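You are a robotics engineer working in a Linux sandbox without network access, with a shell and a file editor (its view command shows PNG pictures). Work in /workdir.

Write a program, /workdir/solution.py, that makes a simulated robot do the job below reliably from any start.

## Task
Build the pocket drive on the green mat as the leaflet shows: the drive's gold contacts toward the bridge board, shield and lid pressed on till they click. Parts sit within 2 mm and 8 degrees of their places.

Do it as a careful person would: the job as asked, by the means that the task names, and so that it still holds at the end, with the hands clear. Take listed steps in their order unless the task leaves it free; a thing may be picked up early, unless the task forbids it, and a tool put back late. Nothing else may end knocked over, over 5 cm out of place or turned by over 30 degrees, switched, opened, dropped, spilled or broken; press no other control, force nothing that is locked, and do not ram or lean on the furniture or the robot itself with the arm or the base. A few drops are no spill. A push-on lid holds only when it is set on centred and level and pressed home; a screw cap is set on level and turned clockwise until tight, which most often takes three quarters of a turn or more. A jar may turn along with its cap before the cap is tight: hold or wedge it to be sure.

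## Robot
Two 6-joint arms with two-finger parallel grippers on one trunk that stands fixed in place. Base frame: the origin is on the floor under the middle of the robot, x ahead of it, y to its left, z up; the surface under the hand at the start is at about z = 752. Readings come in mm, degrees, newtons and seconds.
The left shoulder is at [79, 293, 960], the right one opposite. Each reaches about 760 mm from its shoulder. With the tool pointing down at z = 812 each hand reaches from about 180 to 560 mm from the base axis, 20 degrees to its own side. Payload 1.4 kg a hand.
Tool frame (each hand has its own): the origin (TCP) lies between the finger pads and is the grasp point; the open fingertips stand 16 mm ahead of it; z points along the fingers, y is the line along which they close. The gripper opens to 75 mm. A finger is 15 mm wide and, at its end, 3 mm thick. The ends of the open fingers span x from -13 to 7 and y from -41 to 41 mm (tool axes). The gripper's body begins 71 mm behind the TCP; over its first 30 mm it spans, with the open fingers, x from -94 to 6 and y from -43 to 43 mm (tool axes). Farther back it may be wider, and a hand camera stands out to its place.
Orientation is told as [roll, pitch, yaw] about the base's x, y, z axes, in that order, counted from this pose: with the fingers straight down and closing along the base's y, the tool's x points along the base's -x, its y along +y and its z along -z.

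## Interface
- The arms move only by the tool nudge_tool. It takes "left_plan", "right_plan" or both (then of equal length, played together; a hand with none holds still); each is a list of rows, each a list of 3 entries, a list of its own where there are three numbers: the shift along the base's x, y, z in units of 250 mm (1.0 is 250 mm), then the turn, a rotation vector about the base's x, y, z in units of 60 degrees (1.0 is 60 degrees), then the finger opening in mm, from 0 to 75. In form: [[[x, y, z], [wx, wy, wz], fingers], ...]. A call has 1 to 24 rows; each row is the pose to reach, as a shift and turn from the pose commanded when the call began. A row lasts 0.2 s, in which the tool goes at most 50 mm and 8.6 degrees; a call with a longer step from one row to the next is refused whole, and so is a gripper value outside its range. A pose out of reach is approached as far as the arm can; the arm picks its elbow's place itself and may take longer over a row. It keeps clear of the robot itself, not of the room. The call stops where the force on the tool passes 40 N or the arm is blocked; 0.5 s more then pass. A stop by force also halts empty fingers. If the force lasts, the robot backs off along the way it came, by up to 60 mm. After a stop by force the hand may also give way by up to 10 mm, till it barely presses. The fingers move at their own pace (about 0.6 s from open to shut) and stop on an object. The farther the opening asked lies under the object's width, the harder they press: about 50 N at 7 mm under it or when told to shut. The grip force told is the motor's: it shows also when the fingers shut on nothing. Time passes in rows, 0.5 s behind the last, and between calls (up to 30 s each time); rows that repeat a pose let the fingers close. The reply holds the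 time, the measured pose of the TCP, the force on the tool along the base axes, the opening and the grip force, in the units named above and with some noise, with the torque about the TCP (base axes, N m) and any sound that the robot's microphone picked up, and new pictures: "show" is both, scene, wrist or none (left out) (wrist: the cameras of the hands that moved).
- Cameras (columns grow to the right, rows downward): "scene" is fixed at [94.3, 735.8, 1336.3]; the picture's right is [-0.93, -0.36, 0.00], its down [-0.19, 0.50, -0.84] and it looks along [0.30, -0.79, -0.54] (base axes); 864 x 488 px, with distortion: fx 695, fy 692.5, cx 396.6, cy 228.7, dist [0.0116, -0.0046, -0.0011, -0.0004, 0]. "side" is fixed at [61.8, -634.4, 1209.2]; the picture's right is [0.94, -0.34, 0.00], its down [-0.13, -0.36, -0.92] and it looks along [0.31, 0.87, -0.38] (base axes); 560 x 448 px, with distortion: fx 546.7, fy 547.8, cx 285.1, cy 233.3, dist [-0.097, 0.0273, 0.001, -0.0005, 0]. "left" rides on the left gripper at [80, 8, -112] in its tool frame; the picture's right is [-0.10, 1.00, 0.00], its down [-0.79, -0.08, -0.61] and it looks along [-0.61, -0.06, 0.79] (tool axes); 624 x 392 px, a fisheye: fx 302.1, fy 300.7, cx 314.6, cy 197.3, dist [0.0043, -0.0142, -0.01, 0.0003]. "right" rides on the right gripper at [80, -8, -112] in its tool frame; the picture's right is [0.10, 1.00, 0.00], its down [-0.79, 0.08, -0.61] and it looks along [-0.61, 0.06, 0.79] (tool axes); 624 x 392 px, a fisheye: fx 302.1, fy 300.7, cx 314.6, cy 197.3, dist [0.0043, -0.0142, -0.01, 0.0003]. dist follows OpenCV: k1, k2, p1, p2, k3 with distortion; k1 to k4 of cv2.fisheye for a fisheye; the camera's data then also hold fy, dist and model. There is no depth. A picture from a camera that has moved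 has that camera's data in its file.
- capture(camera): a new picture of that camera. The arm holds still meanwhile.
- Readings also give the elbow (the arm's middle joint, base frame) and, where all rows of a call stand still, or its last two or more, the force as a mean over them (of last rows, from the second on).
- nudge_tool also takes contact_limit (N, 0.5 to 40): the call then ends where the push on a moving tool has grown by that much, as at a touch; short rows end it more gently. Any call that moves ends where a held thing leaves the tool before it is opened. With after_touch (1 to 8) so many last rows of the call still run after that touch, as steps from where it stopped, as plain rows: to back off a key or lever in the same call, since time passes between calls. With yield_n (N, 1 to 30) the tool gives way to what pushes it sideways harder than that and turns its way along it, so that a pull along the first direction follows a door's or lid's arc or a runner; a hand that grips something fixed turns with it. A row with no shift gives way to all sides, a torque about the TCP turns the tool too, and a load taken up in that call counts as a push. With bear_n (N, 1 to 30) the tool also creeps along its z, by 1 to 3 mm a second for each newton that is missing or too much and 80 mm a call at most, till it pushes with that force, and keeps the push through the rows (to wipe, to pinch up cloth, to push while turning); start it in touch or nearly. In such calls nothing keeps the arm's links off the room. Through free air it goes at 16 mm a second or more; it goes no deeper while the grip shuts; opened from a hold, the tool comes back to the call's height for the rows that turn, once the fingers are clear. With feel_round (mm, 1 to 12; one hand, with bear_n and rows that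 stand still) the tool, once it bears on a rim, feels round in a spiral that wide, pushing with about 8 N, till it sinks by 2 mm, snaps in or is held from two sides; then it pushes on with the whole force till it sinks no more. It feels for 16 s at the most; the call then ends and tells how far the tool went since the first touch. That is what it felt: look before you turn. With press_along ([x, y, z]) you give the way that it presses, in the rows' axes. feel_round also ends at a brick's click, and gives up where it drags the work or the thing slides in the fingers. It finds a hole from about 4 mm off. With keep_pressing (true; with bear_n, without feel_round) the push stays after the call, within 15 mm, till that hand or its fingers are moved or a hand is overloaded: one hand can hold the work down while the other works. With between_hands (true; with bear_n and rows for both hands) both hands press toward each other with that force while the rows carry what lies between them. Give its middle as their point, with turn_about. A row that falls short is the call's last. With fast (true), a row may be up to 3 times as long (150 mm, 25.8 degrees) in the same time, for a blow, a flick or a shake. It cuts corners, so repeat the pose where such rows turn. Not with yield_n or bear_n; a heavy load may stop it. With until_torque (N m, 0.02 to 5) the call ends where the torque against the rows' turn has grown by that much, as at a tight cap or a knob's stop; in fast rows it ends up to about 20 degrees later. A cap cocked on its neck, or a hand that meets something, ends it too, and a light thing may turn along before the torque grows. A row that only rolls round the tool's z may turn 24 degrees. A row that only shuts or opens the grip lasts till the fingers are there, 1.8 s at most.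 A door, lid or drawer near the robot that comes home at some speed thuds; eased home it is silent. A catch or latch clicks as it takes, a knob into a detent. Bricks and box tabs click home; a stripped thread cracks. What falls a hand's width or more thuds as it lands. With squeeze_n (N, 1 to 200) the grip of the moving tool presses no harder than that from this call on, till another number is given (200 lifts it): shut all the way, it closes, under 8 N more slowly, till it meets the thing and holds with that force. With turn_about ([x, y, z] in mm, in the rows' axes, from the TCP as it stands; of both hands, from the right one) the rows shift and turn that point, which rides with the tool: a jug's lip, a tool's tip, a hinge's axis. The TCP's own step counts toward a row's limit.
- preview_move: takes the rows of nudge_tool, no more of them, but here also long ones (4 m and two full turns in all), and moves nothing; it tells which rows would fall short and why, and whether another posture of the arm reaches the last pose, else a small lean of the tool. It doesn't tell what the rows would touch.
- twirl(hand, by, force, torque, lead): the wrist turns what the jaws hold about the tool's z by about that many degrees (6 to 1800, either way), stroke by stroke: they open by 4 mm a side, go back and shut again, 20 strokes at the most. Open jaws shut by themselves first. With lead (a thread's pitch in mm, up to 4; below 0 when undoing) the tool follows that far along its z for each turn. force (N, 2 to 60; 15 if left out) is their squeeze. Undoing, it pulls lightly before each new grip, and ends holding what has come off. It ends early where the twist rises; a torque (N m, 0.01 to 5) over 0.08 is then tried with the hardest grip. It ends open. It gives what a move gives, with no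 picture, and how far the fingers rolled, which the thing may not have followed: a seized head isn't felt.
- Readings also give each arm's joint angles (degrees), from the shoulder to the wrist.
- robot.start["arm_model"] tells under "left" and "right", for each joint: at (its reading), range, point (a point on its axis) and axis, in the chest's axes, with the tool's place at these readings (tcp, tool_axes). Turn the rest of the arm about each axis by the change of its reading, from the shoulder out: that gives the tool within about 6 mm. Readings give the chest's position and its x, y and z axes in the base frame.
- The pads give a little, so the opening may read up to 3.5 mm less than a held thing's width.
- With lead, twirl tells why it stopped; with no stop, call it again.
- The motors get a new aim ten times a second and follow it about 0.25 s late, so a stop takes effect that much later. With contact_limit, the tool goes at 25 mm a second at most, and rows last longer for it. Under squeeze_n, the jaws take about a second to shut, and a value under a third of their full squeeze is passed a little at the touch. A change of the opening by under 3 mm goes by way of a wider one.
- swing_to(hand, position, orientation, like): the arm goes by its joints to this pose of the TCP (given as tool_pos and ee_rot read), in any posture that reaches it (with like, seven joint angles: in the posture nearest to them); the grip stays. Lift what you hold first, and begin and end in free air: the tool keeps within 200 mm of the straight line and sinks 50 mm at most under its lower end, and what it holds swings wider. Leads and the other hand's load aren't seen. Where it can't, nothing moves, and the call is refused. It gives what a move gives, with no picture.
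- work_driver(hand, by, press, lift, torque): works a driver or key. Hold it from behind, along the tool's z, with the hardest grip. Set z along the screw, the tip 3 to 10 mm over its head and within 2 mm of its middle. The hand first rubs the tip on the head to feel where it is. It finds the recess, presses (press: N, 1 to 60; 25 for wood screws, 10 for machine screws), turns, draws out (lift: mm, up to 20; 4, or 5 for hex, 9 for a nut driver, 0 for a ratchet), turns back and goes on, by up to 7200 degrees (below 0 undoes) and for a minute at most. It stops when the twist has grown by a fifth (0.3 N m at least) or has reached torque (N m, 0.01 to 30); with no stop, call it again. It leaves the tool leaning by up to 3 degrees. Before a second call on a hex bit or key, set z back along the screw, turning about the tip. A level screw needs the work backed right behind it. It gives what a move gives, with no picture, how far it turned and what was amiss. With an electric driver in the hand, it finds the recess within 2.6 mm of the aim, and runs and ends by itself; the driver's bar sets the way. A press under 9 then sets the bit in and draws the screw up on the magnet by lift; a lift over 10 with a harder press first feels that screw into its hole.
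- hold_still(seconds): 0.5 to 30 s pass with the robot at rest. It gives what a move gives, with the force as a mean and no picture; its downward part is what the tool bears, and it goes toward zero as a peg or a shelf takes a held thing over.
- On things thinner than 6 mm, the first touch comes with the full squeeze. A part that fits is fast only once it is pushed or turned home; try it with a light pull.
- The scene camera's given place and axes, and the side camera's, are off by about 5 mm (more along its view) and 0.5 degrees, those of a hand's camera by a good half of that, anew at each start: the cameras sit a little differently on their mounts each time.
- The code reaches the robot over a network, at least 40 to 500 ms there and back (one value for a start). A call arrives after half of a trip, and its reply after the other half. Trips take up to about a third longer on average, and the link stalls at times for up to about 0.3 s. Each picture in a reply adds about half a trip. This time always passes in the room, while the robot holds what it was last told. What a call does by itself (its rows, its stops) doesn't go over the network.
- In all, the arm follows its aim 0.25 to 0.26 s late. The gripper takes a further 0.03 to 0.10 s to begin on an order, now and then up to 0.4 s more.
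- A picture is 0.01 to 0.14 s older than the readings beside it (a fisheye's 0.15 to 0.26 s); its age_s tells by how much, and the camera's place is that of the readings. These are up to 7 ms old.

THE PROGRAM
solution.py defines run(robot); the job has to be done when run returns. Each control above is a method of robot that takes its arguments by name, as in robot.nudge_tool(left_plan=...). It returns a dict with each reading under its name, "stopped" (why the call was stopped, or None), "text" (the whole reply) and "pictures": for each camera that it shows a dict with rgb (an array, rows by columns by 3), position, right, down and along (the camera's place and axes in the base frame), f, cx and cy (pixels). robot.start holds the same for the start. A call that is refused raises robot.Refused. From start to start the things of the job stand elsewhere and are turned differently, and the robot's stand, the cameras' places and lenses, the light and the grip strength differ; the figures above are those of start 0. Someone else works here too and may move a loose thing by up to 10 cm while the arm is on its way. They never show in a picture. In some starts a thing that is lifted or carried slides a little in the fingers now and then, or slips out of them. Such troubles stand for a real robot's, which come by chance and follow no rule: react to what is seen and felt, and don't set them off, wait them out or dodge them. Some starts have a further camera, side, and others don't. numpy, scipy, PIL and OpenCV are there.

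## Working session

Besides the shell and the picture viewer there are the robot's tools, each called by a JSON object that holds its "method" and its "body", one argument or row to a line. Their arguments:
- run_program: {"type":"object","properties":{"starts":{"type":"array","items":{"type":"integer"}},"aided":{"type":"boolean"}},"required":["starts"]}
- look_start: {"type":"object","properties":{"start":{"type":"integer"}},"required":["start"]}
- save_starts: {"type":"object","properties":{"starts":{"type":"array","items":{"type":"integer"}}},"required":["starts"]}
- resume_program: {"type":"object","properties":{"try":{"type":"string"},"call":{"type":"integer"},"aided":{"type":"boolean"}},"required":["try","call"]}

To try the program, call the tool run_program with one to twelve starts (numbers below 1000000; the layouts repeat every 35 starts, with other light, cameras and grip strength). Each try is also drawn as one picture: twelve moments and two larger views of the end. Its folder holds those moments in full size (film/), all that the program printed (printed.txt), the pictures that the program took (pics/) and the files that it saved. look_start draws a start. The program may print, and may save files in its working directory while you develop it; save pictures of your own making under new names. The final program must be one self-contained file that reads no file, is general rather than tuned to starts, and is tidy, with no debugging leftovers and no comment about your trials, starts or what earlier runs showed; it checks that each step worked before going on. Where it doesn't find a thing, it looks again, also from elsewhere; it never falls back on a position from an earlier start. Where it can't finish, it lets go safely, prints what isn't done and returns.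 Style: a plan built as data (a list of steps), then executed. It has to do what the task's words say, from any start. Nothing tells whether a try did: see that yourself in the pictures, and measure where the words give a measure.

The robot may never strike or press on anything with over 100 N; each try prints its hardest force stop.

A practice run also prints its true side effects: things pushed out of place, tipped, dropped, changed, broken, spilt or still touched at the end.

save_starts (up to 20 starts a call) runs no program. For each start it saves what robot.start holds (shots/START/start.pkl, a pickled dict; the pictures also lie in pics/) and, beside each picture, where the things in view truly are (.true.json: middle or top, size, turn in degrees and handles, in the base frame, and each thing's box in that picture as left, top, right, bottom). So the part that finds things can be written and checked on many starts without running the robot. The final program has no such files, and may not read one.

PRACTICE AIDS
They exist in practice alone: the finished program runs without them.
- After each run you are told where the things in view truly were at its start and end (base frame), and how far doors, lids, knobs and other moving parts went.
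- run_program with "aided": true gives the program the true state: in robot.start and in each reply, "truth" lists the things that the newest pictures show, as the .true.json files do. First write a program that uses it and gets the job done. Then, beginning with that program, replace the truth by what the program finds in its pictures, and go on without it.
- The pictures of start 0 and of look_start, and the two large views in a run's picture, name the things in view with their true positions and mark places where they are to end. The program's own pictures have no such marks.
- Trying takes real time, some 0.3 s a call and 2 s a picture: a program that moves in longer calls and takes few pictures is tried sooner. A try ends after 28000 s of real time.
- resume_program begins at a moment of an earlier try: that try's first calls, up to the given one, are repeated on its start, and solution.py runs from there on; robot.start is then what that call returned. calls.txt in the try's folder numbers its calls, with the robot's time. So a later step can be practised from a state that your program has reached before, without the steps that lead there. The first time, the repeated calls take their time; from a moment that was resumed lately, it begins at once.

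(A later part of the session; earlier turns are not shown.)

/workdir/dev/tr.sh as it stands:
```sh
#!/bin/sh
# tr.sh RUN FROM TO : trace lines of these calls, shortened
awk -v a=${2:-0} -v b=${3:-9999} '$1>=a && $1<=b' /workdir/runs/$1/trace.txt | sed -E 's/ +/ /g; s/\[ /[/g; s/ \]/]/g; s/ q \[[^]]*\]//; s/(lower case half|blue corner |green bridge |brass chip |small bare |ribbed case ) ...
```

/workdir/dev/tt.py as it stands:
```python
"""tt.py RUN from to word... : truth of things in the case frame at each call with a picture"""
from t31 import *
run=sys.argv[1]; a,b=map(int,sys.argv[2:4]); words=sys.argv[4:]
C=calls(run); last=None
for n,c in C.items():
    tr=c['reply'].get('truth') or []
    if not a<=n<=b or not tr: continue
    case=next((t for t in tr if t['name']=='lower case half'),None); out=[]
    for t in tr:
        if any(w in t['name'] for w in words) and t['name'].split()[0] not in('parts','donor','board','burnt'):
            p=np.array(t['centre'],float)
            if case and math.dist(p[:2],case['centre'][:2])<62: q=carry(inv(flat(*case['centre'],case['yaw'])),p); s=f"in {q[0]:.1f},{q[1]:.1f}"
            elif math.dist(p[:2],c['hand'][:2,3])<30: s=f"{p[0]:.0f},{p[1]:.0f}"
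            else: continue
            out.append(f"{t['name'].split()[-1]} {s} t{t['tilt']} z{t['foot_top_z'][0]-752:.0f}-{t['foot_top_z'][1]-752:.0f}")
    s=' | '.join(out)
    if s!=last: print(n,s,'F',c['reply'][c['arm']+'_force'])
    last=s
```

```bash
cd /workdir/dev && V="update|held bumper" W=150 ./tr.sh 020_start2 194 200 | grep -v truth; for r in 2 4 5 7; do echo == $r; awk '/===== drive between/{f=1} /===== lid on/{f=0} f' ../runs/020_start$r/trace.txt | grep -E "hover|landed|deeper|TROUBLE|checked drive|truth.*drive in" | sed -E 's/ +/ /g; s/truth half[^|]*\| board[^|]*\|/      /; s/truth bumper.*drive/   drive/' | cut -c1-110 | awk -v r=$r 'r!=2 || $1>236' | head -60; done
```

```text
194 . l 620.70 [333. -50.6 775.7 -135.7] miss [0.3 0.7 1.4] F [0.5 -0.6 -0.3] w 53.10 26.00 PIC 
194 held drive [-0.4 0.08 0.45 0.54 0.56 0.03] 0.30 0.90
195 . l 624.70 [333. -52.9 774.2 -135.9] miss [0.6 -1.2 2.7] F [0.1 -0.4 1.1] w 53.10 26.10 PIC 
195 held drive [-0.61 0.11 0.75 0.34 0.85 -0.04] 0.28 0.89
195 hover [0.05 1.24 14.39 0.03 0.47 -0.17]
196 . l 628.10 [333.5 -50.4 765.6 -135.8] miss [1.4 1. 3.2] F [-0.4 0.3 2.9] w 53.10 26.60 PIC 
196 held drive [-0.95 0.03 1.04 0.18 4.46 0.04] 0.34 0.90
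196 landed drive [-2.05 0.14 6.62 -0.23 4.05 0.08] pressing 1.43
197 . l 630.60 [334. -50.4 762.9 -135.8] miss [1.8 1. 5.1] F [-0.4 -1.1 8.5] w 53.10 26.00 PIC 
197 held drive [-1.2 0.02 1.29 -0.14 7.04 -0.08] 0.40 0.90
197 deeper [-2.32 0.06 3.92 -0.53 6.67 -0.04] pressing 3.34
198 . l 633.50 [334.4 -49.4 761.9 -135.6] miss [2.4 2.1 8.9] F [-1.7 1.3 15.1] w 53.10 26.80 PIC 
198 held drive [-1.17 0.05 1.32 0.03 6.81 -0.04] 0.39 0.90
198 deeper [-2.23 0.14 3.71 -0.38 6.66 -0.06] pressing 7.13
199 . l 637.20 [333.9 -50.4 765.3 -135.6] miss [2.2 1.4 3.5] F [-0.2 0.1 4.] w 53.10 26.20 PIC 
199 held drive [-1.41 0.03 1.61 -0.25 10.63 -0.02] 0.41 0.90
199 landed drive [-3.53 -0.13 5.42 -0.28 4.65 0.22] pressing 1.73
200 . l 640.00 [333.9 -49.4 762. -135.6] miss [1.6 1.1 6.2] F [0.3 0.6 10.4] w 53.00 25.90 PIC 
200 held drive [-1.57 0. 1.88 -0.31 12.44 -0.04] 0.44 0.90
200 not measured case (0.48 0.44 True)
200 TROUBLE the case is not where it was
== 2
241 truth drive in -30.4,-41.5 y30 t20 z0
244 truth drive in -30.4,-41.5 y30 t20 z0
277        drive in -9.9,2.7 y0 t1 z18
277 hover [-1.13 2.38 13.33 0.04 0.09 -0.02]
278 TROUBLE the drive does not sit in the fingers as it should
305        drive in -9.9,1.2 y1 t1 z17
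305 hover [-0.68 1.49 12.7 0.43 -0.38 0.24]
306        drive in -9.2,2.0 y0 t2 z13
306 landed drive [ 0.16 2.26 7.94 1.36 -1.31 0.08] pressing 3.01
307        drive in -9.2,2.0 y0 t5 z10
307 deeper [ 0.34 2.24 6.38 3.91 -1.49 0.33] pressing 4.81
308        drive in -9.9,-0.2 y0 t2 z7
308 landed drive [-0.31 -1.16 3.17 0.31 0.15 0.05] pressing -0.56
309        drive in -10.6,-0.9 y0 t1 z6
309 deeper [-0.25 -0.95 0.18 0.4 -1.3 -0.06] pressing 1.10
312 checked drive [-0.05 -0.47 -0.17 0.19 -1.36 -0.19] False
313 checked drive [ 0.11 -0.32 -0.08 0.16 -1.41 -0.24] True
313    drive in -9.9,-0.2 y0 t0 z6 | shield in 43.0,8.5 y0 t0 z6
== 4
185        drive in -10.8,0.5 y0 t1 z19
185 hover [-0.56 0.22 13.2 -0.22 0.28 -0.15]
186        drive in -7.5,-1.0 y0 t6 z7
186 landed drive [ 3.52 -0.56 5.72 -0.12 -4.74 -0.06] pressing 0.39
187        drive in -7.5,-1.0 y0 t7 z6
187 deeper [ 3.39 -0.49 4.5 -0.21 -6.75 -0.01] pressing 3.10
188        drive in -7.5,-1.0 y0 t7 z6
188 deeper [ 3.29 -0.52 4.08 -0.21 -6.91 0.04] pressing 6.70
189        drive in -13.4,-1.0 y0 t5 z8
189 landed drive [-2.99 -1.05 5.61 -0.04 4.57 0.37] pressing 2.26
190        drive in -13.4,-1.0 y0 t7 z6
190 deeper [-3.31 -0.82 3.98 -0.14 6.35 0.36] pressing 5.36
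191        drive in -11.0,2.7 y0 t4 z9
191 landed drive [-0.85 2.38 6.36 0.8 3.18 -0.35] pressing 2.84
192        drive in -10.5,1.9 y0 t2 z6
192 deeper [-0.29 1.06 1.45 0.56 1.74 -0.2 ] pressing 2.54
193        drive in -10.5,1.9 y0 t0 z6
193 deeper [-0.58 0.85 0.03 0.19 -0.29 0.11] pressing 3.60
196 checked drive [-0.29 0.66 -0.67 0.14 -0.83 0.16] False
197 checked drive [-0.03 0.42 -0.16 -0.21 -0.91 0.23] True
197    drive in -11.3,1.4 y0 t0 z6 | shield in 42.0,7.7 y0 t0 z6
== 5
193        drive in -10.8,-0.7 y0 t1 z18
193 hover [-0.34 -0.84 13.49 0.24 -0.12 -0.1 ]
194        drive in -11.2,0.7 y0 t1 z9
194 landed drive [-0.62 0.44 4.23 0.35 0.07 -0.25] pressing -0.23
195        drive in -10.8,-0.7 y0 t0 z6
195 deeper [-0.46 -0.35 0.12 -0.14 -0.09 -0.16] pressing 0.17
198 checked drive [-0.12 -0.18 -0.13 -0.04 -0.56 -0.2 ] False
199 checked drive [ 0.07 -0.07 0.09 -0.42 -0.75 -0.23] True
199    drive in -10.8,-0.7 y0 t0 z6 | shield in 41.7,8.2 y1 t0 z6
== 7
257        drive in -9.4,-0.5 y0 t1 z18
257 hover [ 0.07 0.27 12.83 -0.38 -0.14 0.28]
258        drive in -10.8,-0.9 y0 t1 z9
258 landed drive [-0.17 -0.17 4.14 0.16 -0.04 -0.03] pressing -0.31
259        drive in -10.8,-0.9 y0 t1 z6
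259 deeper [-0.27 -0.24 0.68 -0.19 -0.11 0.08] pressing 0.69
262 checked drive [ 1.18 0.21 -3.49 -1.16 -7.47 -0.44] False
263 checked drive [ 0.84 -0.09 -2.84 -0.62 -6.04 -0.11] False
265 checked drive [ 0.4 0.29 -2.51 0.14 -5.85 -0.36] False
269 checked drive [ 0.32 -0.09 -1.8 -0.08 -4.22 0.14] False
269    drive in -10.8,-0.9 y0 t0 z6 | shield in 42.8,7.1 y-2 t0 z6
269 TROUBLE a drive sits askew
273 truth drive in -10.8,-0.9 y0 t0 z6
277 truth drive in -10.8,-0.9 y0 t0 z6
280 TROUBLE the fingers did not close on the drive as they should
285 truth drive in -10.8,-0.9 y0 t0 z6
289 truth drive in -10.8,-0.9 y0 t0 z6
290 truth drive in -10.8,-0.9 y0 t0 z6
317        drive in -10.3,-0.0 y0 t1 z18
317 hover [-1. -0.21 13.08 0.33 0.06 -0.07]
318        drive in -5.3,0.7 y1 t3 z11
318 landed drive [ 3.99 0.12 7.45 0.03 -3.23 0.47] pressing 2.11
319        drive in -3.1,0.6 y1 t6 z6
319 deeper [ 7.38 0.04 4.06 -0.05 -6.41 0.48] pressing 3.11
320        drive in -3.1,0.6 y1 t6 z6
320 deeper [ 7.28 0.06 3.67 -0.04 -6.35 0.47] pressing 7.01
321        drive in -10.3,-0.0 y0 t1 z8
321 landed drive [ 0.17 0.85 3.64 -0.19 -0.06 -0.38] pressing 0.06
322        drive in -10.3,-0.0 y0 t0 z6
322 deeper [-0.1 0.8 0.65 -0.37 -0.21 -0.24] pressing 1.96
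325 checked drive [ 1.36 0.84 -3.27 -0.47 -7.94 -0.48] False
326 checked drive [ 1.02 0.47 -2.56 -0.47 -6.37 -0.05] False
328 checked drive [ 0.46 0.75 -2.58 -0.02 -6.24 -0.27] False
332 checked drive [ 0.4 0.33 -1.86 -0.44 -4.63 0.23] False
332    drive in -10.3,-0.0 y0 t0 z6 | shield in 42.4,8.5 y-2 t0 z6
332 TROUBLE a drive sits askew
336 truth drive in -10.3,-0.0 y0 t0 z6
340 truth drive in -10.3,-0.0 y0 t0 z6
344 TROUBLE the fingers did not close on the drive as they should
349 truth drive in -10.3,-0.0 y0 t0 z6
352 truth drive in -10.3,-0.0 y0 t0 z6
377        drive in -10.7,1.3 y0 t2 z18
377 hover [-0.61 1.28 13.46 -0.06 0.19 -0.23]
378        drive in -9.8,0.9 y0 t2 z8
378 landed drive [-0.53 1.13 4.36 -0.06 0.4 -0.4 ] pressing -0.36
379        drive in -9.8,0.9 y0 t2 z6
379 deeper [-0.27 0.96 1.15 -0.03 0.44 -0.38] pressing 1.54
380        drive in -9.8,0.9 y0 t0 z6
380 deeper [-0.29 0.96 0.33 -0.15 -0.59 -0.37] pressing 2.59
383 checked drive [ 0.01 -0.51 -0.31 0.61 -1.31 -0.22] False
384 checked drive [ 0.14 -0.41 0.03 0.07 -1.36 -0.24] True
384    drive in -9.9,-1.2 y0 t0 z6 | shield in 42.9,6.4 y-2 t0 z6
```

```bash
cd /workdir/dev && awk '$1>=184 && $1<=193' ../runs/020_start4/trace.txt | grep -E " \. |update" | sed -E 's/ +/ /g' | cut -c1-140; echo; awk '$1>=316 && $1<=322' ../runs/020_start7/trace.txt | grep -E " \. |update|held" | sed -E 's/ +/ /g' | cut -c1-140;  awk '$1>=194 && $1<=196' ../runs/020_start2/trace.txt | grep -E " \. " | sed -E 's/ +/ /g' | cut -c1-140; cat t31.py | head -30
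```

```text
184 . l 625.30 [426.7 -7.5 773. -30.9] miss [0.2 1. 0.3] F [ 1.8 0.4 -0.6] w 53.20 29.70 q [41 64 49 63 90 11] PIC 
184 update case [-0.19 0.43 1.41 0.48 1.1 0.05] 4.25 0.36 0.53
185 . l 630.00 [426.1 -7.9 772.9 -31. ] miss [-0. 0.6 1.5] F [ 1. 0.7 -0.4] w 53.20 29.70 q [41 64 48 63 90 11] PIC 
185 update case [ 0.01 0.03 0.59 0.79 1.13 -0.07] 5.86 0.38 0.55
186 . l 633.50 [423.9 -5.5 764.9 -30.9] miss [-1.9 2.8 1.6] F [ 5. -3.4 4.5] w 53.20 30.40 q [41 65 50 62 90 11] PIC 
186 update case [-0.67 -0.01 -0.05 0.35 0.41 -0.12] 2.19 0.39 0.53
187 . l 636.60 [423.4 -5.9 762.7 -30.9] miss [-2.1 2.2 4.3] F [ 3.3 -3.5 7.8] w 53.20 30.00 q [41 65 50 61 90 11] PIC 
187 update case [-0.05 0.49 -0.72 0.34 0.13 -0.04] 2.07 0.37 0.55
188 . l 639.30 [423.5 -5.5 761.9 -30.9] miss [-2.4 2.4 7.9] F [ 3. -1.5 13.8] w 53.20 30.40 q [41 65 51 61 90 11] PIC 
188 update case [ 0.24 0.17 -1.54 0.25 0.06 -0.06] 4.89 0.38 0.55
189 . l 643.40 [428.6 -9. 765.4 -30.8] miss [1.7 0.2 3.5] F [-2.5 2.7 4.7] w 53.20 30.30 q [41 56 66 47 91 11] PIC 
189 update case [ 0.02 0.95 0.24 0.45 0.93 -0.15] 5.76 0.34 0.60
190 . l 646.30 [428.3 -8.3 762.8 -30.7] miss [1.3 0.3 6.5] F [ 0.8 1.3 10.4] w 53.20 30.10 q [41 56 66 47 91 11] PIC 
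190 update case [ 0.24 0.21 -0.6 0.23 0.63 -0.01] 4.33 0.33 0.60
191 . l 650.40 [425.6 -9.5 766.7 -31.1] miss [ 0.4 -0.9 4. ] F [ 2.2 -0.2 5.4] w 53.20 30.50 q [41 64 52 60 89 11] PIC 
191 update case [-0.55 -0.22 0.75 0.8 1.02 0.15] 6.50 0.37 0.56
192 . l 653.60 [424.6 -8.4 760.6 -31.2] miss [0.2 0.4 3.7] F [-2.6 2.3 3.5] w 53.20 30.50 q [41 64 52 59 90 11] PIC 
192 update case [ 0.31 0.38 0.19 0.42 0.6 -0.1 ] 3.36 0.35 0.56
193 . l 656.50 [424.9 -8.6 758.6 -31. ] miss [0.2 0. 4.8] F [ 4.8 -4.4 9. ] w 53.20 30.90 q [41 64 53 58 90 11] PIC 
193 update case [ 0.23 0.66 -0.59 0.53 -0.46 -0.19] 4.54 0.34 0.57

316 . l 1126.70 [329.6 44.7 772.3 29.5] miss [0.4 2.8 0.6] F [-0.8 -0.5 -0.4] w 53.30 30.70 q [ 37 35 104 39 88 66] PIC 
316 held drive [-0.26 0.02 0.2 0.19 -0.61 -0.1 ] 0.50 0.89
316 update case [-0.5 -0.11 1.27 0.28 1.91 0.46] 9.80 0.39 0.54
317 . l 1130.70 [329.2 42.8 772.1 29.6] miss [0.1 1.7 2. ] F [ 0.2 0. -0.5] w 53.30 30.30 q [ 37 35 104 39 88 66] PIC 
317 held drive [-0.52 0.09 -0.22 0.31 -0.31 -0.07] 0.50 0.89
317 update case [ 0.45 0.38 1.12 0.28 1.96 -0.11] 9.76 0.40 0.54
318 . l 1134.50 [326.5 41.6 765.6 30.2] miss [-2.2 0.7 3.7] F [-0.4 -0.7 4.4] w 53.30 30.90 q [ 37 36 104 38 87 67] PIC 
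318 held drive [-0.24 0.1 0.11 0.29 -2.91 -0.07] 0.49 0.89
318 update case [-1.23 -0.29 -1.2 -0.65 -1.11 -0.13] 13.19 0.40 0.49
319 . l 1137.80 [324.2 40.1 762.1 30. ] miss [-4.2 0. 4.7] F [0.9 0.5 9.5] w 53.30 30.60 q [ 37 37 104 38 87 67] PIC 
319 held drive [ 0.09 0.14 0.57 0.24 -5.55 -0.1 ] 0.50 0.89
319 update case [-1.27 -0.3 -0.54 -0.45 0.01 0.01] 3.88 0.39 0.49
320 . l 1140.60 [323.4 39.4 761.2 29.9] miss [-4.6 -0.2 8.6] F [ 0.3 1.3 17.5] w 53.30 30.50 q [ 38 37 104 38 87 67] PIC 
320 held drive [ 0.07 0.12 0.53 0.22 -5.53 -0.1 ] 0.50 0.89
320 update case [-0.04 -0.27 -1.45 -0.6 -0.1 -0.04] 6.47 0.40 0.49
321 . l 1144.90 [330.4 42.1 762.8 29.3] miss [-0.6 0.5 1.7] F [0.2 0.5 0.7] w 53.30 31.20 q [ 39 35 106 35 92 68] PIC 
321 held drive [ 0.12 0.12 0.74 0.25 -5.39 -0.18] 0.54 0.89
321 update case [-0.02 -0.41 1.21 0.69 1.21 0.18] 14.50 0.39 0.57
322 . l 1147.50 [329.9 42.1 758.6 29.3] miss [-0.8 0.1 3.6] F [0.1 0.6 5. ] w 53.30 30.20 q [ 39 36 106 35 92 68] PIC 
322 held drive [ 0.12 0.08 0.68 0.09 -5.56 -0.06] 0.53 0.89
322 update case [ 0.33 0.18 -0.35 0.38 0.2 -0.12] 2.32 0.40 0.58
194 . l 620.70 [ 333. -50.6 775.7 -135.7] miss [0.3 0.7 1.4] F [ 0.5 -0.6 -0.3] w 53.10 26.00 q [ 60 46 81 46 90 -73] PIC 
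195 . l 624.70 [ 333. -52.9 774.2 -135.9] miss [ 0.6 -1.2 2.7] F [ 0.1 -0.4 1.1] w 53.10 26.10 q [ 60 46 81 46 90 -73] PIC 
196 . l 628.10 [ 333.5 -50.4 765.6 -135.8] miss [1.4 1. 3.2] F [-0.4 0.3 2.9] w 53.10 26.60 q [ 60 47 82 45 90 -73] PIC 
from show import *
def calls(run):
    out={}
    with open(f'/workdir/runs/{run}/calls.pkl','rb') as f:
        while True:
            try: c=pickle.load(f); out[c['call']]=c
            except EOFError: return out
def masked_view(run,f,held=True):
    v=picture(run,f['call'])
    m=Shape(finger_blocks(f['width'],body=True)).cover(v,f['tips'],2); m[275:]=True
    if held and f['held']:
        k=next(k for k in COUNTS if k.name==f['held']); m|=k.shape.cover(v,f['tips']@f['in_hand'],3)
    return v.masked(m)
FITTINGS=Shape(CASE.shape.blocks[2:]); INSIDE=Shape([decal('floor',rect(-50,50,-27,27),FLOOR)])
def evidence(view,T):
    view=view.masked(~INSIDE.cover(view,T))
    fs=[refine(view,FITTINGS,T@flat(0,0,0,a),spread(.7,.7,.7,.3,.3,.5),reach=1,steps=3) for a in (0,180)]
    return fs
if __name__=='__main__':
  for run in ('013_start0','013_start2','013_start31','014_start0','014_start2','014_start31'):
    C=calls(run); n=0
    for f in fits(run):
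        if f['tag'] in('measure case','hunt case') and f['T'] is not None and len(f['blocks'])==len(CASE.shape.blocks) and f['misfit']<0.5 and not(run.startswith('013') and f['call']>18):
            tr=[t for t in C[f['call']]['reply'].get('truth',[]) if t['name']=='lower case half']
            if not tr: continue
            ok=abs(wrap(yaw_of(f['camera']@f['T'])-tr[0]['yaw']))<90
            t=time.time(); fs=evidence(masked_view(run,f),f['T'])
            if not ok: fs=fs[::-1]
            print(run,f['call'],'ok' if ok else 'FLIP',int(norm(f['T'][:3,3])),[x and (round(x.misfit,2),int(x.explained/1000),round(x.seen,2)) for x in fs],round(time.time()-t,2))
```

```bash
cd /workdir/dev && for r in 2 4 5 7; do echo == $r; awk '/===== lid on/{f=1} f' ../runs/020_start$r/trace.txt | grep -E "hover|hooked|laid|TROUBLE|truth.*lid in|heard|=====" | sed -E 's/ +/ /g; s/truth half[^|]*\|/      /; s/ q \[[^]]*\]//' | cut -c1-150 | head -30; done; awk '$1>=262 && $1<=263' ../runs/020_start7/trace.txt | grep -E "view|update"; S=2 BOX="(180,60,460,260)" C=2 python show.py 020_start7 262p 262 263p 317p
```

```text
== 2
313 ===== lid on
322        board in 43.8,0.8 y0 t0 z4 | lid in 4.2,0.1 y0 t6 z14
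322 lid hover [-0.14 0.05 6.6 0.2 -0.16 0.05]
323        board in 43.8,0.8 y0 t0 z4 | lid in 2.8,0.0 y0 t6 z7
323 hooked [ 1.59 -0.1 6.98 0.24 4.32 0.03] [ 1.44 -0.06 2.97] pressing -0.22
324        board in 42.4,0.7 y0 t0 z4 | lid in 0.0,0.0 y0 t0 z7
324 laid [-1.11 0.25 0.01 0.29 -1.28 -0.11] pressing 2.26
326 ===== press the lid till it clicks
331 . r 1100.00 [323.6 -59.7 767.5 43.8] miss [ 1.4 -1.4 6.2] F [ 0. -0.8 17.4] w 0.10 41.50 heard: snap
332        board in 43.8,0.8 y0 t0 z4 | lid in 0.0,0.0 y0 t0 z6
332 ===== hands clear
== 4
197 ===== lid on
208        board in 43.0,0.2 y0 t0 z4 | lid in 4.5,0.3 y0 t5 z16
208 lid hover [ 0.33 -0.01 7.18 -0.13 -0.27 -0.05]
209        board in 43.0,0.2 y0 t0 z4 | lid in 3.9,1.2 y0 t5 z9
209 hooked [ 2.15 0.68 7.22 -0.15 4.24 -0.04] [2. 0.64 3.28] pressing -0.09
210        board in 43.0,0.2 y0 t0 z4 | lid in 0.0,0.0 y-1 t1 z6
210 laid [-0.97 0.44 0.15 -0.22 -0.43 -0.27] pressing 2.44
212 ===== press the lid till it clicks
219 . r 732.60 [416.2 -3.6 766. -31.5] miss [-0.5 -0.5 12.2] F [ 1.8 -2.2 18.4] w 0.30 26.30 heard: snap
220        board in 42.7,-1.2 y0 t0 z4 | lid in 0.0,-0.0 y-1 t0 z6
220 ===== hands clear
== 5
199 ===== lid on
210        board in 43.0,0.6 y0 t0 z4 | lid in 3.6,0.2 y1 t5 z16
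210 lid hover [-1.03 0.09 7.53 -0.34 -0.09 0.17]
211        board in 43.0,0.6 y0 t0 z4 | lid in 4.5,-0.3 y0 t5 z9
211 hooked [ 2.57 -0.39 7.58 0.18 4.44 -0.15] [ 2.41 -0.52 3.46] pressing 0.42
212        board in 43.0,-0.2 y-1 t0 z4 | lid in -0.5,-0.9 y-1 t1 z6
212 laid [-1.38 0.3 0.21 0.38 0.06 -0.19] pressing 2.59
214 ===== press the lid till it clicks
220 . r 664.30 [359.4 -54.2 766.7 30.6] miss [ 0.4 -1.5 10. ] F [ 0.5 0.4 16.4] w 0.10 13.50 heard: snap
221        board in 43.0,-0.2 y0 t0 z4 | lid in 0.0,0.0 y-1 t0 z6
221 ===== hands clear
== 7
384 ===== lid on
397        board in 43.4,-0.8 y-1 t0 z4 | lid in 4.0,-1.1 y0 t5 z17
397 lid hover [-0.24 -0.11 7.89 0.16 -0.44 0.08]
398        board in 43.4,-0.8 y-1 t0 z4 | lid in 5.3,-0.8 y0 t5 z10
398 hooked [2.54 0.3 8.08 0.31 4.36 0.08] [2.39 0.39 4.04] pressing 0.85
399        board in 43.4,-0.8 y-1 t0 z4 | lid in 0.9,-0.5 y0 t1 z6
399 laid [-0.69 0.13 0.03 0.43 -0.15 0.41] pressing 2.38
401 ===== press the lid till it clicks
406 . l 1447.80 [320.9 36.9 766.9 30.1] miss [-1.5 1.3 7.9] F [ 1.4 1.9 16.2] w 0.00 10.50 heard: snap
407        board in 43.4,-0.8 y-1 t0 z4 | lid in 0.0,-0.0 y0 t0 z6
407 ===== hands clear
262 update case [-0.29  0.15  0.28  0.99  0.6   0.05] 10.95 0.33 1.00
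262    view drive (0 0 1) [ 1.16  0.24 -3.61 -1.12 -7.46 -0.44] 0.39 True
263 update case [ 0.02  0.92  0.82  0.32 -0.39 -0.07] 3.12 0.38 0.84
263    view drive (0 0 1) [ 0.28 -0.41 -2.87 -0.66 -4.95  0.19] 0.44 True
```

View /workdir/view/s1.png

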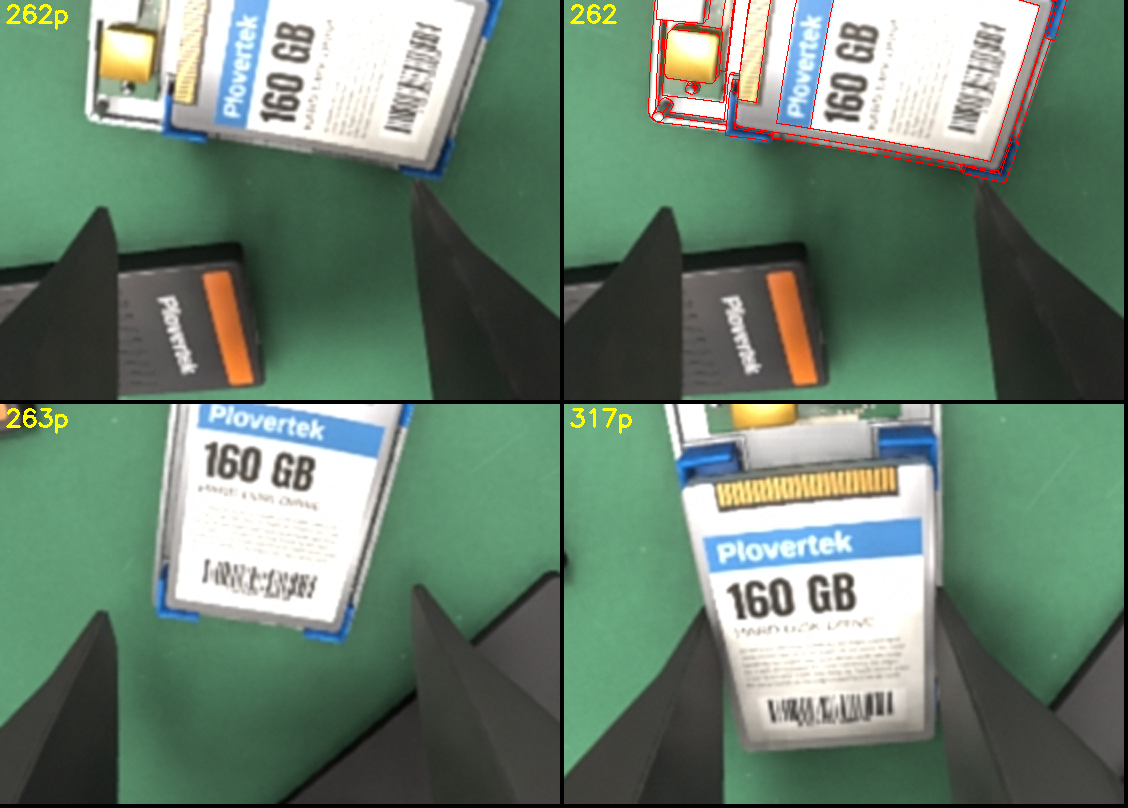

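```bash
cd /workdir/runs && ls 020_start2 020_start2/film | head -40; cat 020_start2/printed.txt | head -5; tail -3 020_start2/calls.txt | cut -c1-300; cd ../dev; python tt.py 020_start2 196 334 bumper | cut -c1-200 | awk 'NR%1==0' | grep -v "t0.*t0.*t0.*t0" | head -30
```

```text
020_start2:
calls.pkl
calls.txt
film
film.png
fits.pkl
pics
printed.txt
solution.py
trace.txt

020_start2/film:
00_0s.png
01_46s.png
02_84s.png
03_114s.png
04_168s.png
05_243s.png
06_355s.png
07_500s.png
08_699s.png
09_819s.png
10_965s.png
11_1106s.png
bumper 3 into its pocket: the bumper does not sit in the fingers as it should
bumper 3 into its pocket: the bumper cannot be held at the right height
drive between the bumpers, contacts toward the board: the case is not where it was
drive between the bumpers, contacts toward the board: the left arm stopped: stopped in row 24 (left hand): the held thin
drive between the bumpers, contacts toward the board: the drive slipped in the fingers
332 1101.5 s nudge_tool
333 1102.8 s nudge_tool
334 1106.0 s nudge_tool
196 bumper in 23.6,23.0 t0 z2-15 | bumper in -46.3,-23.4 t4 z2-16 | bumper in -47.1,23.2 t3 z2-16 | bumper in 23.7,-22.9 t0 z2-15 F [-0.4, 0.3, 2.9]
197 bumper in 23.6,23.0 t0 z2-15 | bumper in -47.0,-24.2 t5 z2-16 | bumper in -47.1,23.2 t5 z2-16 | bumper in 23.7,-22.9 t0 z2-15 F [-0.4, -1.1, 8.5]
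198 bumper in 23.6,23.0 t0 z2-15 | bumper in -47.0,-24.2 t6 z2-16 | bumper in -47.1,23.2 t5 z2-16 | bumper in 23.7,-22.9 t0 z2-15 F [-1.7, 1.3, 15.1]
199 bumper in 23.6,23.0 t0 z2-15 | bumper in -47.0,-24.2 t11 z2-17 | bumper in -47.1,23.2 t7 z2-16 | bumper in 23.7,-22.9 t0 z2-15 F [-0.2, 0.1, 4.0]
200 bumper in 23.6,23.0 t0 z2-15 | bumper in -47.0,-24.2 t14 z2-18 | bumper in -47.1,23.2 t8 z2-16 | bumper in 24.5,-23.6 t0 z2-15 F [0.3, 0.6, 10.4]
201 bumper in 24.3,23.8 t0 z2-15 | bumper in -46.3,-23.4 t8 z2-17 | bumper in -46.4,23.9 t0 z2-15 | bumper in 23.7,-22.9 t0 z2-15 F [0.2, 0.9, -1.7]
232 bumper in 24.3,23.8 t0 z2-15 | bumper in -46.3,-22.0 t2 z2-15 | bumper in -46.4,23.9 t0 z2-15 | bumper in 23.7,-22.9 t0 z2-15 F [-0.1, 0.3, -0.1]
249 bumper in 24.3,23.8 t0 z2-15 | bumper in -45.6,-22.7 t7 z2-17 | bumper in -46.4,23.9 t0 z2-15 | bumper in 23.7,-22.9 t0 z2-15 F [-0.4, -1.2, 6.0]
278 bumper in 25.1,23.1 t4 z2-16 | bumper in -45.6,-22.7 t0 z2-15 | bumper in -45.7,23.2 t0 z2-15 | bumper in 25.2,-22.9 t8 z2-17 F [0.1, 0.0, 4.0]
304 bumper in 25.1,23.1 t0 z2-15 | bumper in -45.6,-22.7 t0 z2-15 | bumper in -45.7,23.2 t0 z3-15 | bumper in 24.5,-23.6 t2 z2-15 F [-1.1, -1.2, 2.3]
306 bumper in 25.1,23.1 t0 z2-15 | bumper in -45.6,-22.7 t0 z2-15 | bumper in -45.7,23.2 t0 z2-15 | bumper in 25.2,-22.9 t3 z2-15 F [2.2, 1.6, 9.5]
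307 bumper in 25.1,23.1 t0 z2-15 | bumper in -45.6,-22.7 t0 z2-15 | bumper in -45.7,23.2 t0 z2-15 | bumper in 25.2,-22.9 t5 z2-16 F [1.1, 0.6, 12.6]
308 bumper in 24.3,23.8 t1 z2-15 | bumper in -47.0,-22.7 t0 z2-15 | bumper in -46.4,23.9 t0 z2-15 | bumper in 24.5,-23.6 t1 z2-15 F [0.6, -0.3, 0.4]
309 bumper in 24.3,23.8 t0 z2-15 | bumper in -46.3,-23.4 t0 z2-15 | bumper in -46.4,23.9 t0 z2-15 | bumper in 24.5,-23.6 t1 z2-15 F [1.9, -0.8, 3.3]
```

```bash
cd /workdir/dev && for r in 2 4 5 7; do echo == $r; awk '/===== drive between/{exit} {print}' ../runs/020_start$r/trace.txt | grep -E " hover|landed|deeper|heard" | sed -E 's/ +/ /g; s/\[ /[/; s/ \. .*F/ F/; s/ q \[[^]]*\]//' | awk '/hover/{printf "\n%s H(%s %s) ", $1,$3,$4; next} /landed/{n=NF; printf " | %s %s %s %s p%s", substr($3,1,3), $(n-7),$(n-6),$(n-5),$n; next} /deeper/{printf " > %s %s %s", $3,$4,$5; next} {printf " <%s>", $NF}' | tr -d '['; echo; done
```

```text
== 2

21 H(-0.32 0.77)  | bri 0.09 -0.53 0.35 p0.68
42 H(0.6 1.62)  <snap> | chi 0.08 -0.34 0.34 p2.40
53 H(-1.87 -0.05)  | bum -0.74 0.19 2.4 p4.58 | bum -1.1 -0.2 2.4 p4.90 | bum -0.47 0.78 3.52 p6.18
58 H(-1.06 0.39)  | bum 0.81 -0.31 0.16 p2.19
75 H(1.26 -1.16)  | bum 1.09 0.75 2.65 p4.57 | bum 0.33 0.59 -0.41 p1.96
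160 H(-0.1 -0.24)  | bum -0.11 1.32 3.29 p5.78 | bum -1.04 0.42 2.36 p4.87 | bum 0.48 0.02 0.25 p2.89
181 H(0.74 0.24)  | bum 0.12 -0.05 0.31 p2.28
== 4

43 H(1.99 -0.46)  | bri -0.14 1.74 4.85 p4.01 | bri -0.2 -1.05 0.34 p0.96
67 H(-0.32 -1.38)  <snap> | chi -0.55 -0. 0.18 p1.81
84 H(-0.89 0.44)  | bum 0.86 0.24 3.2 p4.70 | bum 0.19 0.07 -0.06 p2.51
136 H(-1.16 -0.45)  | bum -0.06 0.42 -0.4 p2.20
148 H(0.42 -1.67)  | bum -1.64 0.4 2.7 p4.42 | bum 1.59 -0.02 2.75 p5.21 | bum 1.71 -1.3 2.64 p5.03
153 H(0.46 0.37)  | bum -0.33 0.47 0.4 p3.10
165 H(-0.02 0.67)  | bum 0.59 0.14 0.53 p2.90
== 5

44 H(-2.15 -0.21)  | bri -0.07 -0.34 0.42 p0.24
57 H(1.1 0.58)  <snap> | chi -0.02 -0.02 -0.12 p2.02
127 H(-1.11 -0.12)  | bum 0.48 0.33 0.21 p2.44
138 H(-0.82 -0.38)  | bum -0.19 -0.63 1.98 p3.84 | bum -0.6 -0.15 2.08 p4.37 | bum 0.28 -0.17 0.06 p2.88
154 H(-2.01 0.32)  | bum -0.44 0.59 0.4 p2.53
180 H(-0.39 -0.78)  | bum 0.37 0.09 0.22 p2.31
== 7

36 H(-0.81 0.43)  | bri -0.01 -1.22 0.43 p0.30
50 H(-0.41 -1.1)  <snap> | chi 0.57 -1.06 -0.88 p1.46
83 H(2.06 0.59)  | bum -0.02 0.34 0.1 p2.22
199 H(-1.71 0.48)  | bum -0.15 0.44 -0.25 p1.88
213 H(-0.08 0.44)  | bum 0.3 2.38 0.07 p4.14 | bum -0.31 -0.54 2.16 p4.59 | bum -0.01 -0.02 0.49 p3.20
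242 H(-1.84 0.15)  | bum 0.84 -0.27 3.03 p4.69 | bum 0.25 -0.65 0.17 p2.69
```

```bash
cd /workdir/dev && V="update" W=190 ./tr.sh 020_start4 88 108 | grep -v -E "search|view|found|====="
```

```text
88 . l 303.20 [469.6 -15.7 774.4 60.2] miss [0.1 1. -3.6] F [0.3 0. -1.2] w 6.00 0.10 
88 move right bumper [5.5 -7.8 6.6 0. 0. 90.] [445.47 -46.65 754.31 -0. 0. -120.54] 2.16 True
89 . l 305.20 [470.3 -16.3 787. 60.2] miss [0.8 0.5 -3.] F [-0.5 0.3 -1.8] w 6.00 0.00 
90 . l 308.80 [301.3 373.9 951.8 -1.2] miss [0.2 -1.3 -0.1] F [2.2 0.8 1.9] w 6.00 0.20 
91 . r 313.60 [370.2 -127.3 782.1 -69.7] miss [0.2 -1. 1.9] F [-0.2 0.2 0.6] w 75.20 0.00 PIC 
91 pick bumper [378.83 -132.99 752. 0. 0. -159.04] moved 1.97 0.54 doubt 2.03
91 truth bumper in -45.8,-22.8 y-179 t0 z2 | bumper 468,-142 y84 t0 z0 | bumper 467,-99 y-122 t0 z0 | bumper 408,-146 y-166 t2 z0
92 . r 315.80 [365.4 -124.2 780.5 -69.3] miss [-0.8 -0.5 1.3] F [-0.6 -0.3 -0.2] w 14.10 0.00 
93 . r 318.00 [370.1 -126.2 758.6 -69.1] miss [-1.1 0.7 1.1] F [0.6 0.2 1.9] w 14.10 0.20 
94 . r 320.60 [370.9 -127.2 758.6 -69.2] miss [-0.6 0.3 1.1] F [-0.4 0.4 0.9] w 14.10 0.20 
95 . r 322.20 [371.7 -126.7 757.6 -69.2] miss [0.2 0.7 0.1] F [-0.7 -0.7 0.] w 0.00 25.80 
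95 gripped [-0.64 1.08 -1.02 0.1 0.11 -0.13] 0.00 2.05
95 TROUBLE the fingers did not close on the bumper as they should
96 . r 324.10 [371.9 -126.7 757.5 -69.2] miss [0.4 0.7 0.] F [0. 0. 0.7] w 6.30 0.00 
97 . r 325.50 [370. -127. 790.1 -69.1] miss [-1.4 0.3 -1.8] F [0.5 -0.7 -1.7] w 6.30 0.10 
98 . r 329.90 [405.8 -121.8 810.4 15.] miss [-0. -0.9 1.3] F [0.5 -0.3 -0.1] w 74.60 0.10 PIC 
99 . r 339.90 [369.9 -117.6 849.8 105.1] miss [-0.1 -0.8 2.4] F [0. -0.3 0.8] w 74.60 0.10 PIC 
100 . r 347.70 [452.4 -134.6 789.2 89.9] miss [1. -1.5 1.] F [-0.1 1. 1.4] w 74.60 0.10 PIC 
101 . r 358.20 [495.4 -162.3 790.8 0.3] miss [0.8 -0.4 2.2] F [-0.4 -0.5 1.] w 74.60 0.10 PIC 
102 . r 363.50 [462.6 -202.7 789.2 -89.9] miss [0.2 1.2 1.] F [0.7 -0.8 1.3] w 74.60 0.10 PIC 
102 examined (((0 0 1) [0.2 0.23 0.25]) ((0.00 1.00 0.00) [0.27 0.48 0.4]) ((1.00 0.00 0.00) [0.29 0.33 0.41]) ((0.00 -1.00 0.00) [0.33 0.71 0.73]) ((-1.00 -0.00 0.00) [0.36 0.65 0.69]) ((0.
102 truth bumper in -45.8,-22.8 y-179 t0 z2 | bumper 468,-142 y84 t0 z0 | bumper 467,-99 y-122 t0 z0 | bumper 455,-167 y-167 t0 z0
102 move right bumper [5.5 -3.8 6.6 -0. -0. -90.] [392. -110. 752. 0. 0. 120.] 1.23 False
103 . r 371.40 [430.9 -192.4 795.2 68.6] miss [-0.1 -0.9 0.6] F [-0.9 -0.6 -0.4] w 74.60 0.10 
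104 . r 374.50 [447.6 -166.5 776.8 103.3] miss [-0.8 -0.5 1.7] F [0.5 -0.9 0.8] w 74.60 0.00 PIC 
104 pick bumper [455.25 -165.71 748.25 0.64 4.83 -166.38] moved 1.20 1.54 doubt 0.45
104 truth bumper in -45.8,-22.8 y-179 t0 z2 | bumper 468,-142 y84 t0 z0 | bumper 467,-99 y-122 t0 z0 | bumper 455,-167 y-167 t0 z0
105 . r 379.20 [444.6 -167.2 776.7 103.2] miss [-0.5 -0.5 1.1] F [-0.4 -0.5 0.7] w 13.80 0.00 
106 . r 381.40 [449. -164.8 756.1 103.6] miss [-0.2 -1.3 2.7] F [-1.2 0.7 1.] w 13.80 0.00 
107 . r 384.00 [449.6 -164.1 755.1 103.6] miss [0.4 -1. 2.1] F [0. -0.7 2.7] w 13.80 0.10 
108 . r 385.40 [450.5 -164.5 755.3 103.2] miss [1.3 -1.3 2.3] F [-2. -0.7 4.6] w 0.80 51.80 
108 gripped [-1.09 -1.28 0.41 -0.15 0.35 -0.35] 0.80 2.05
```

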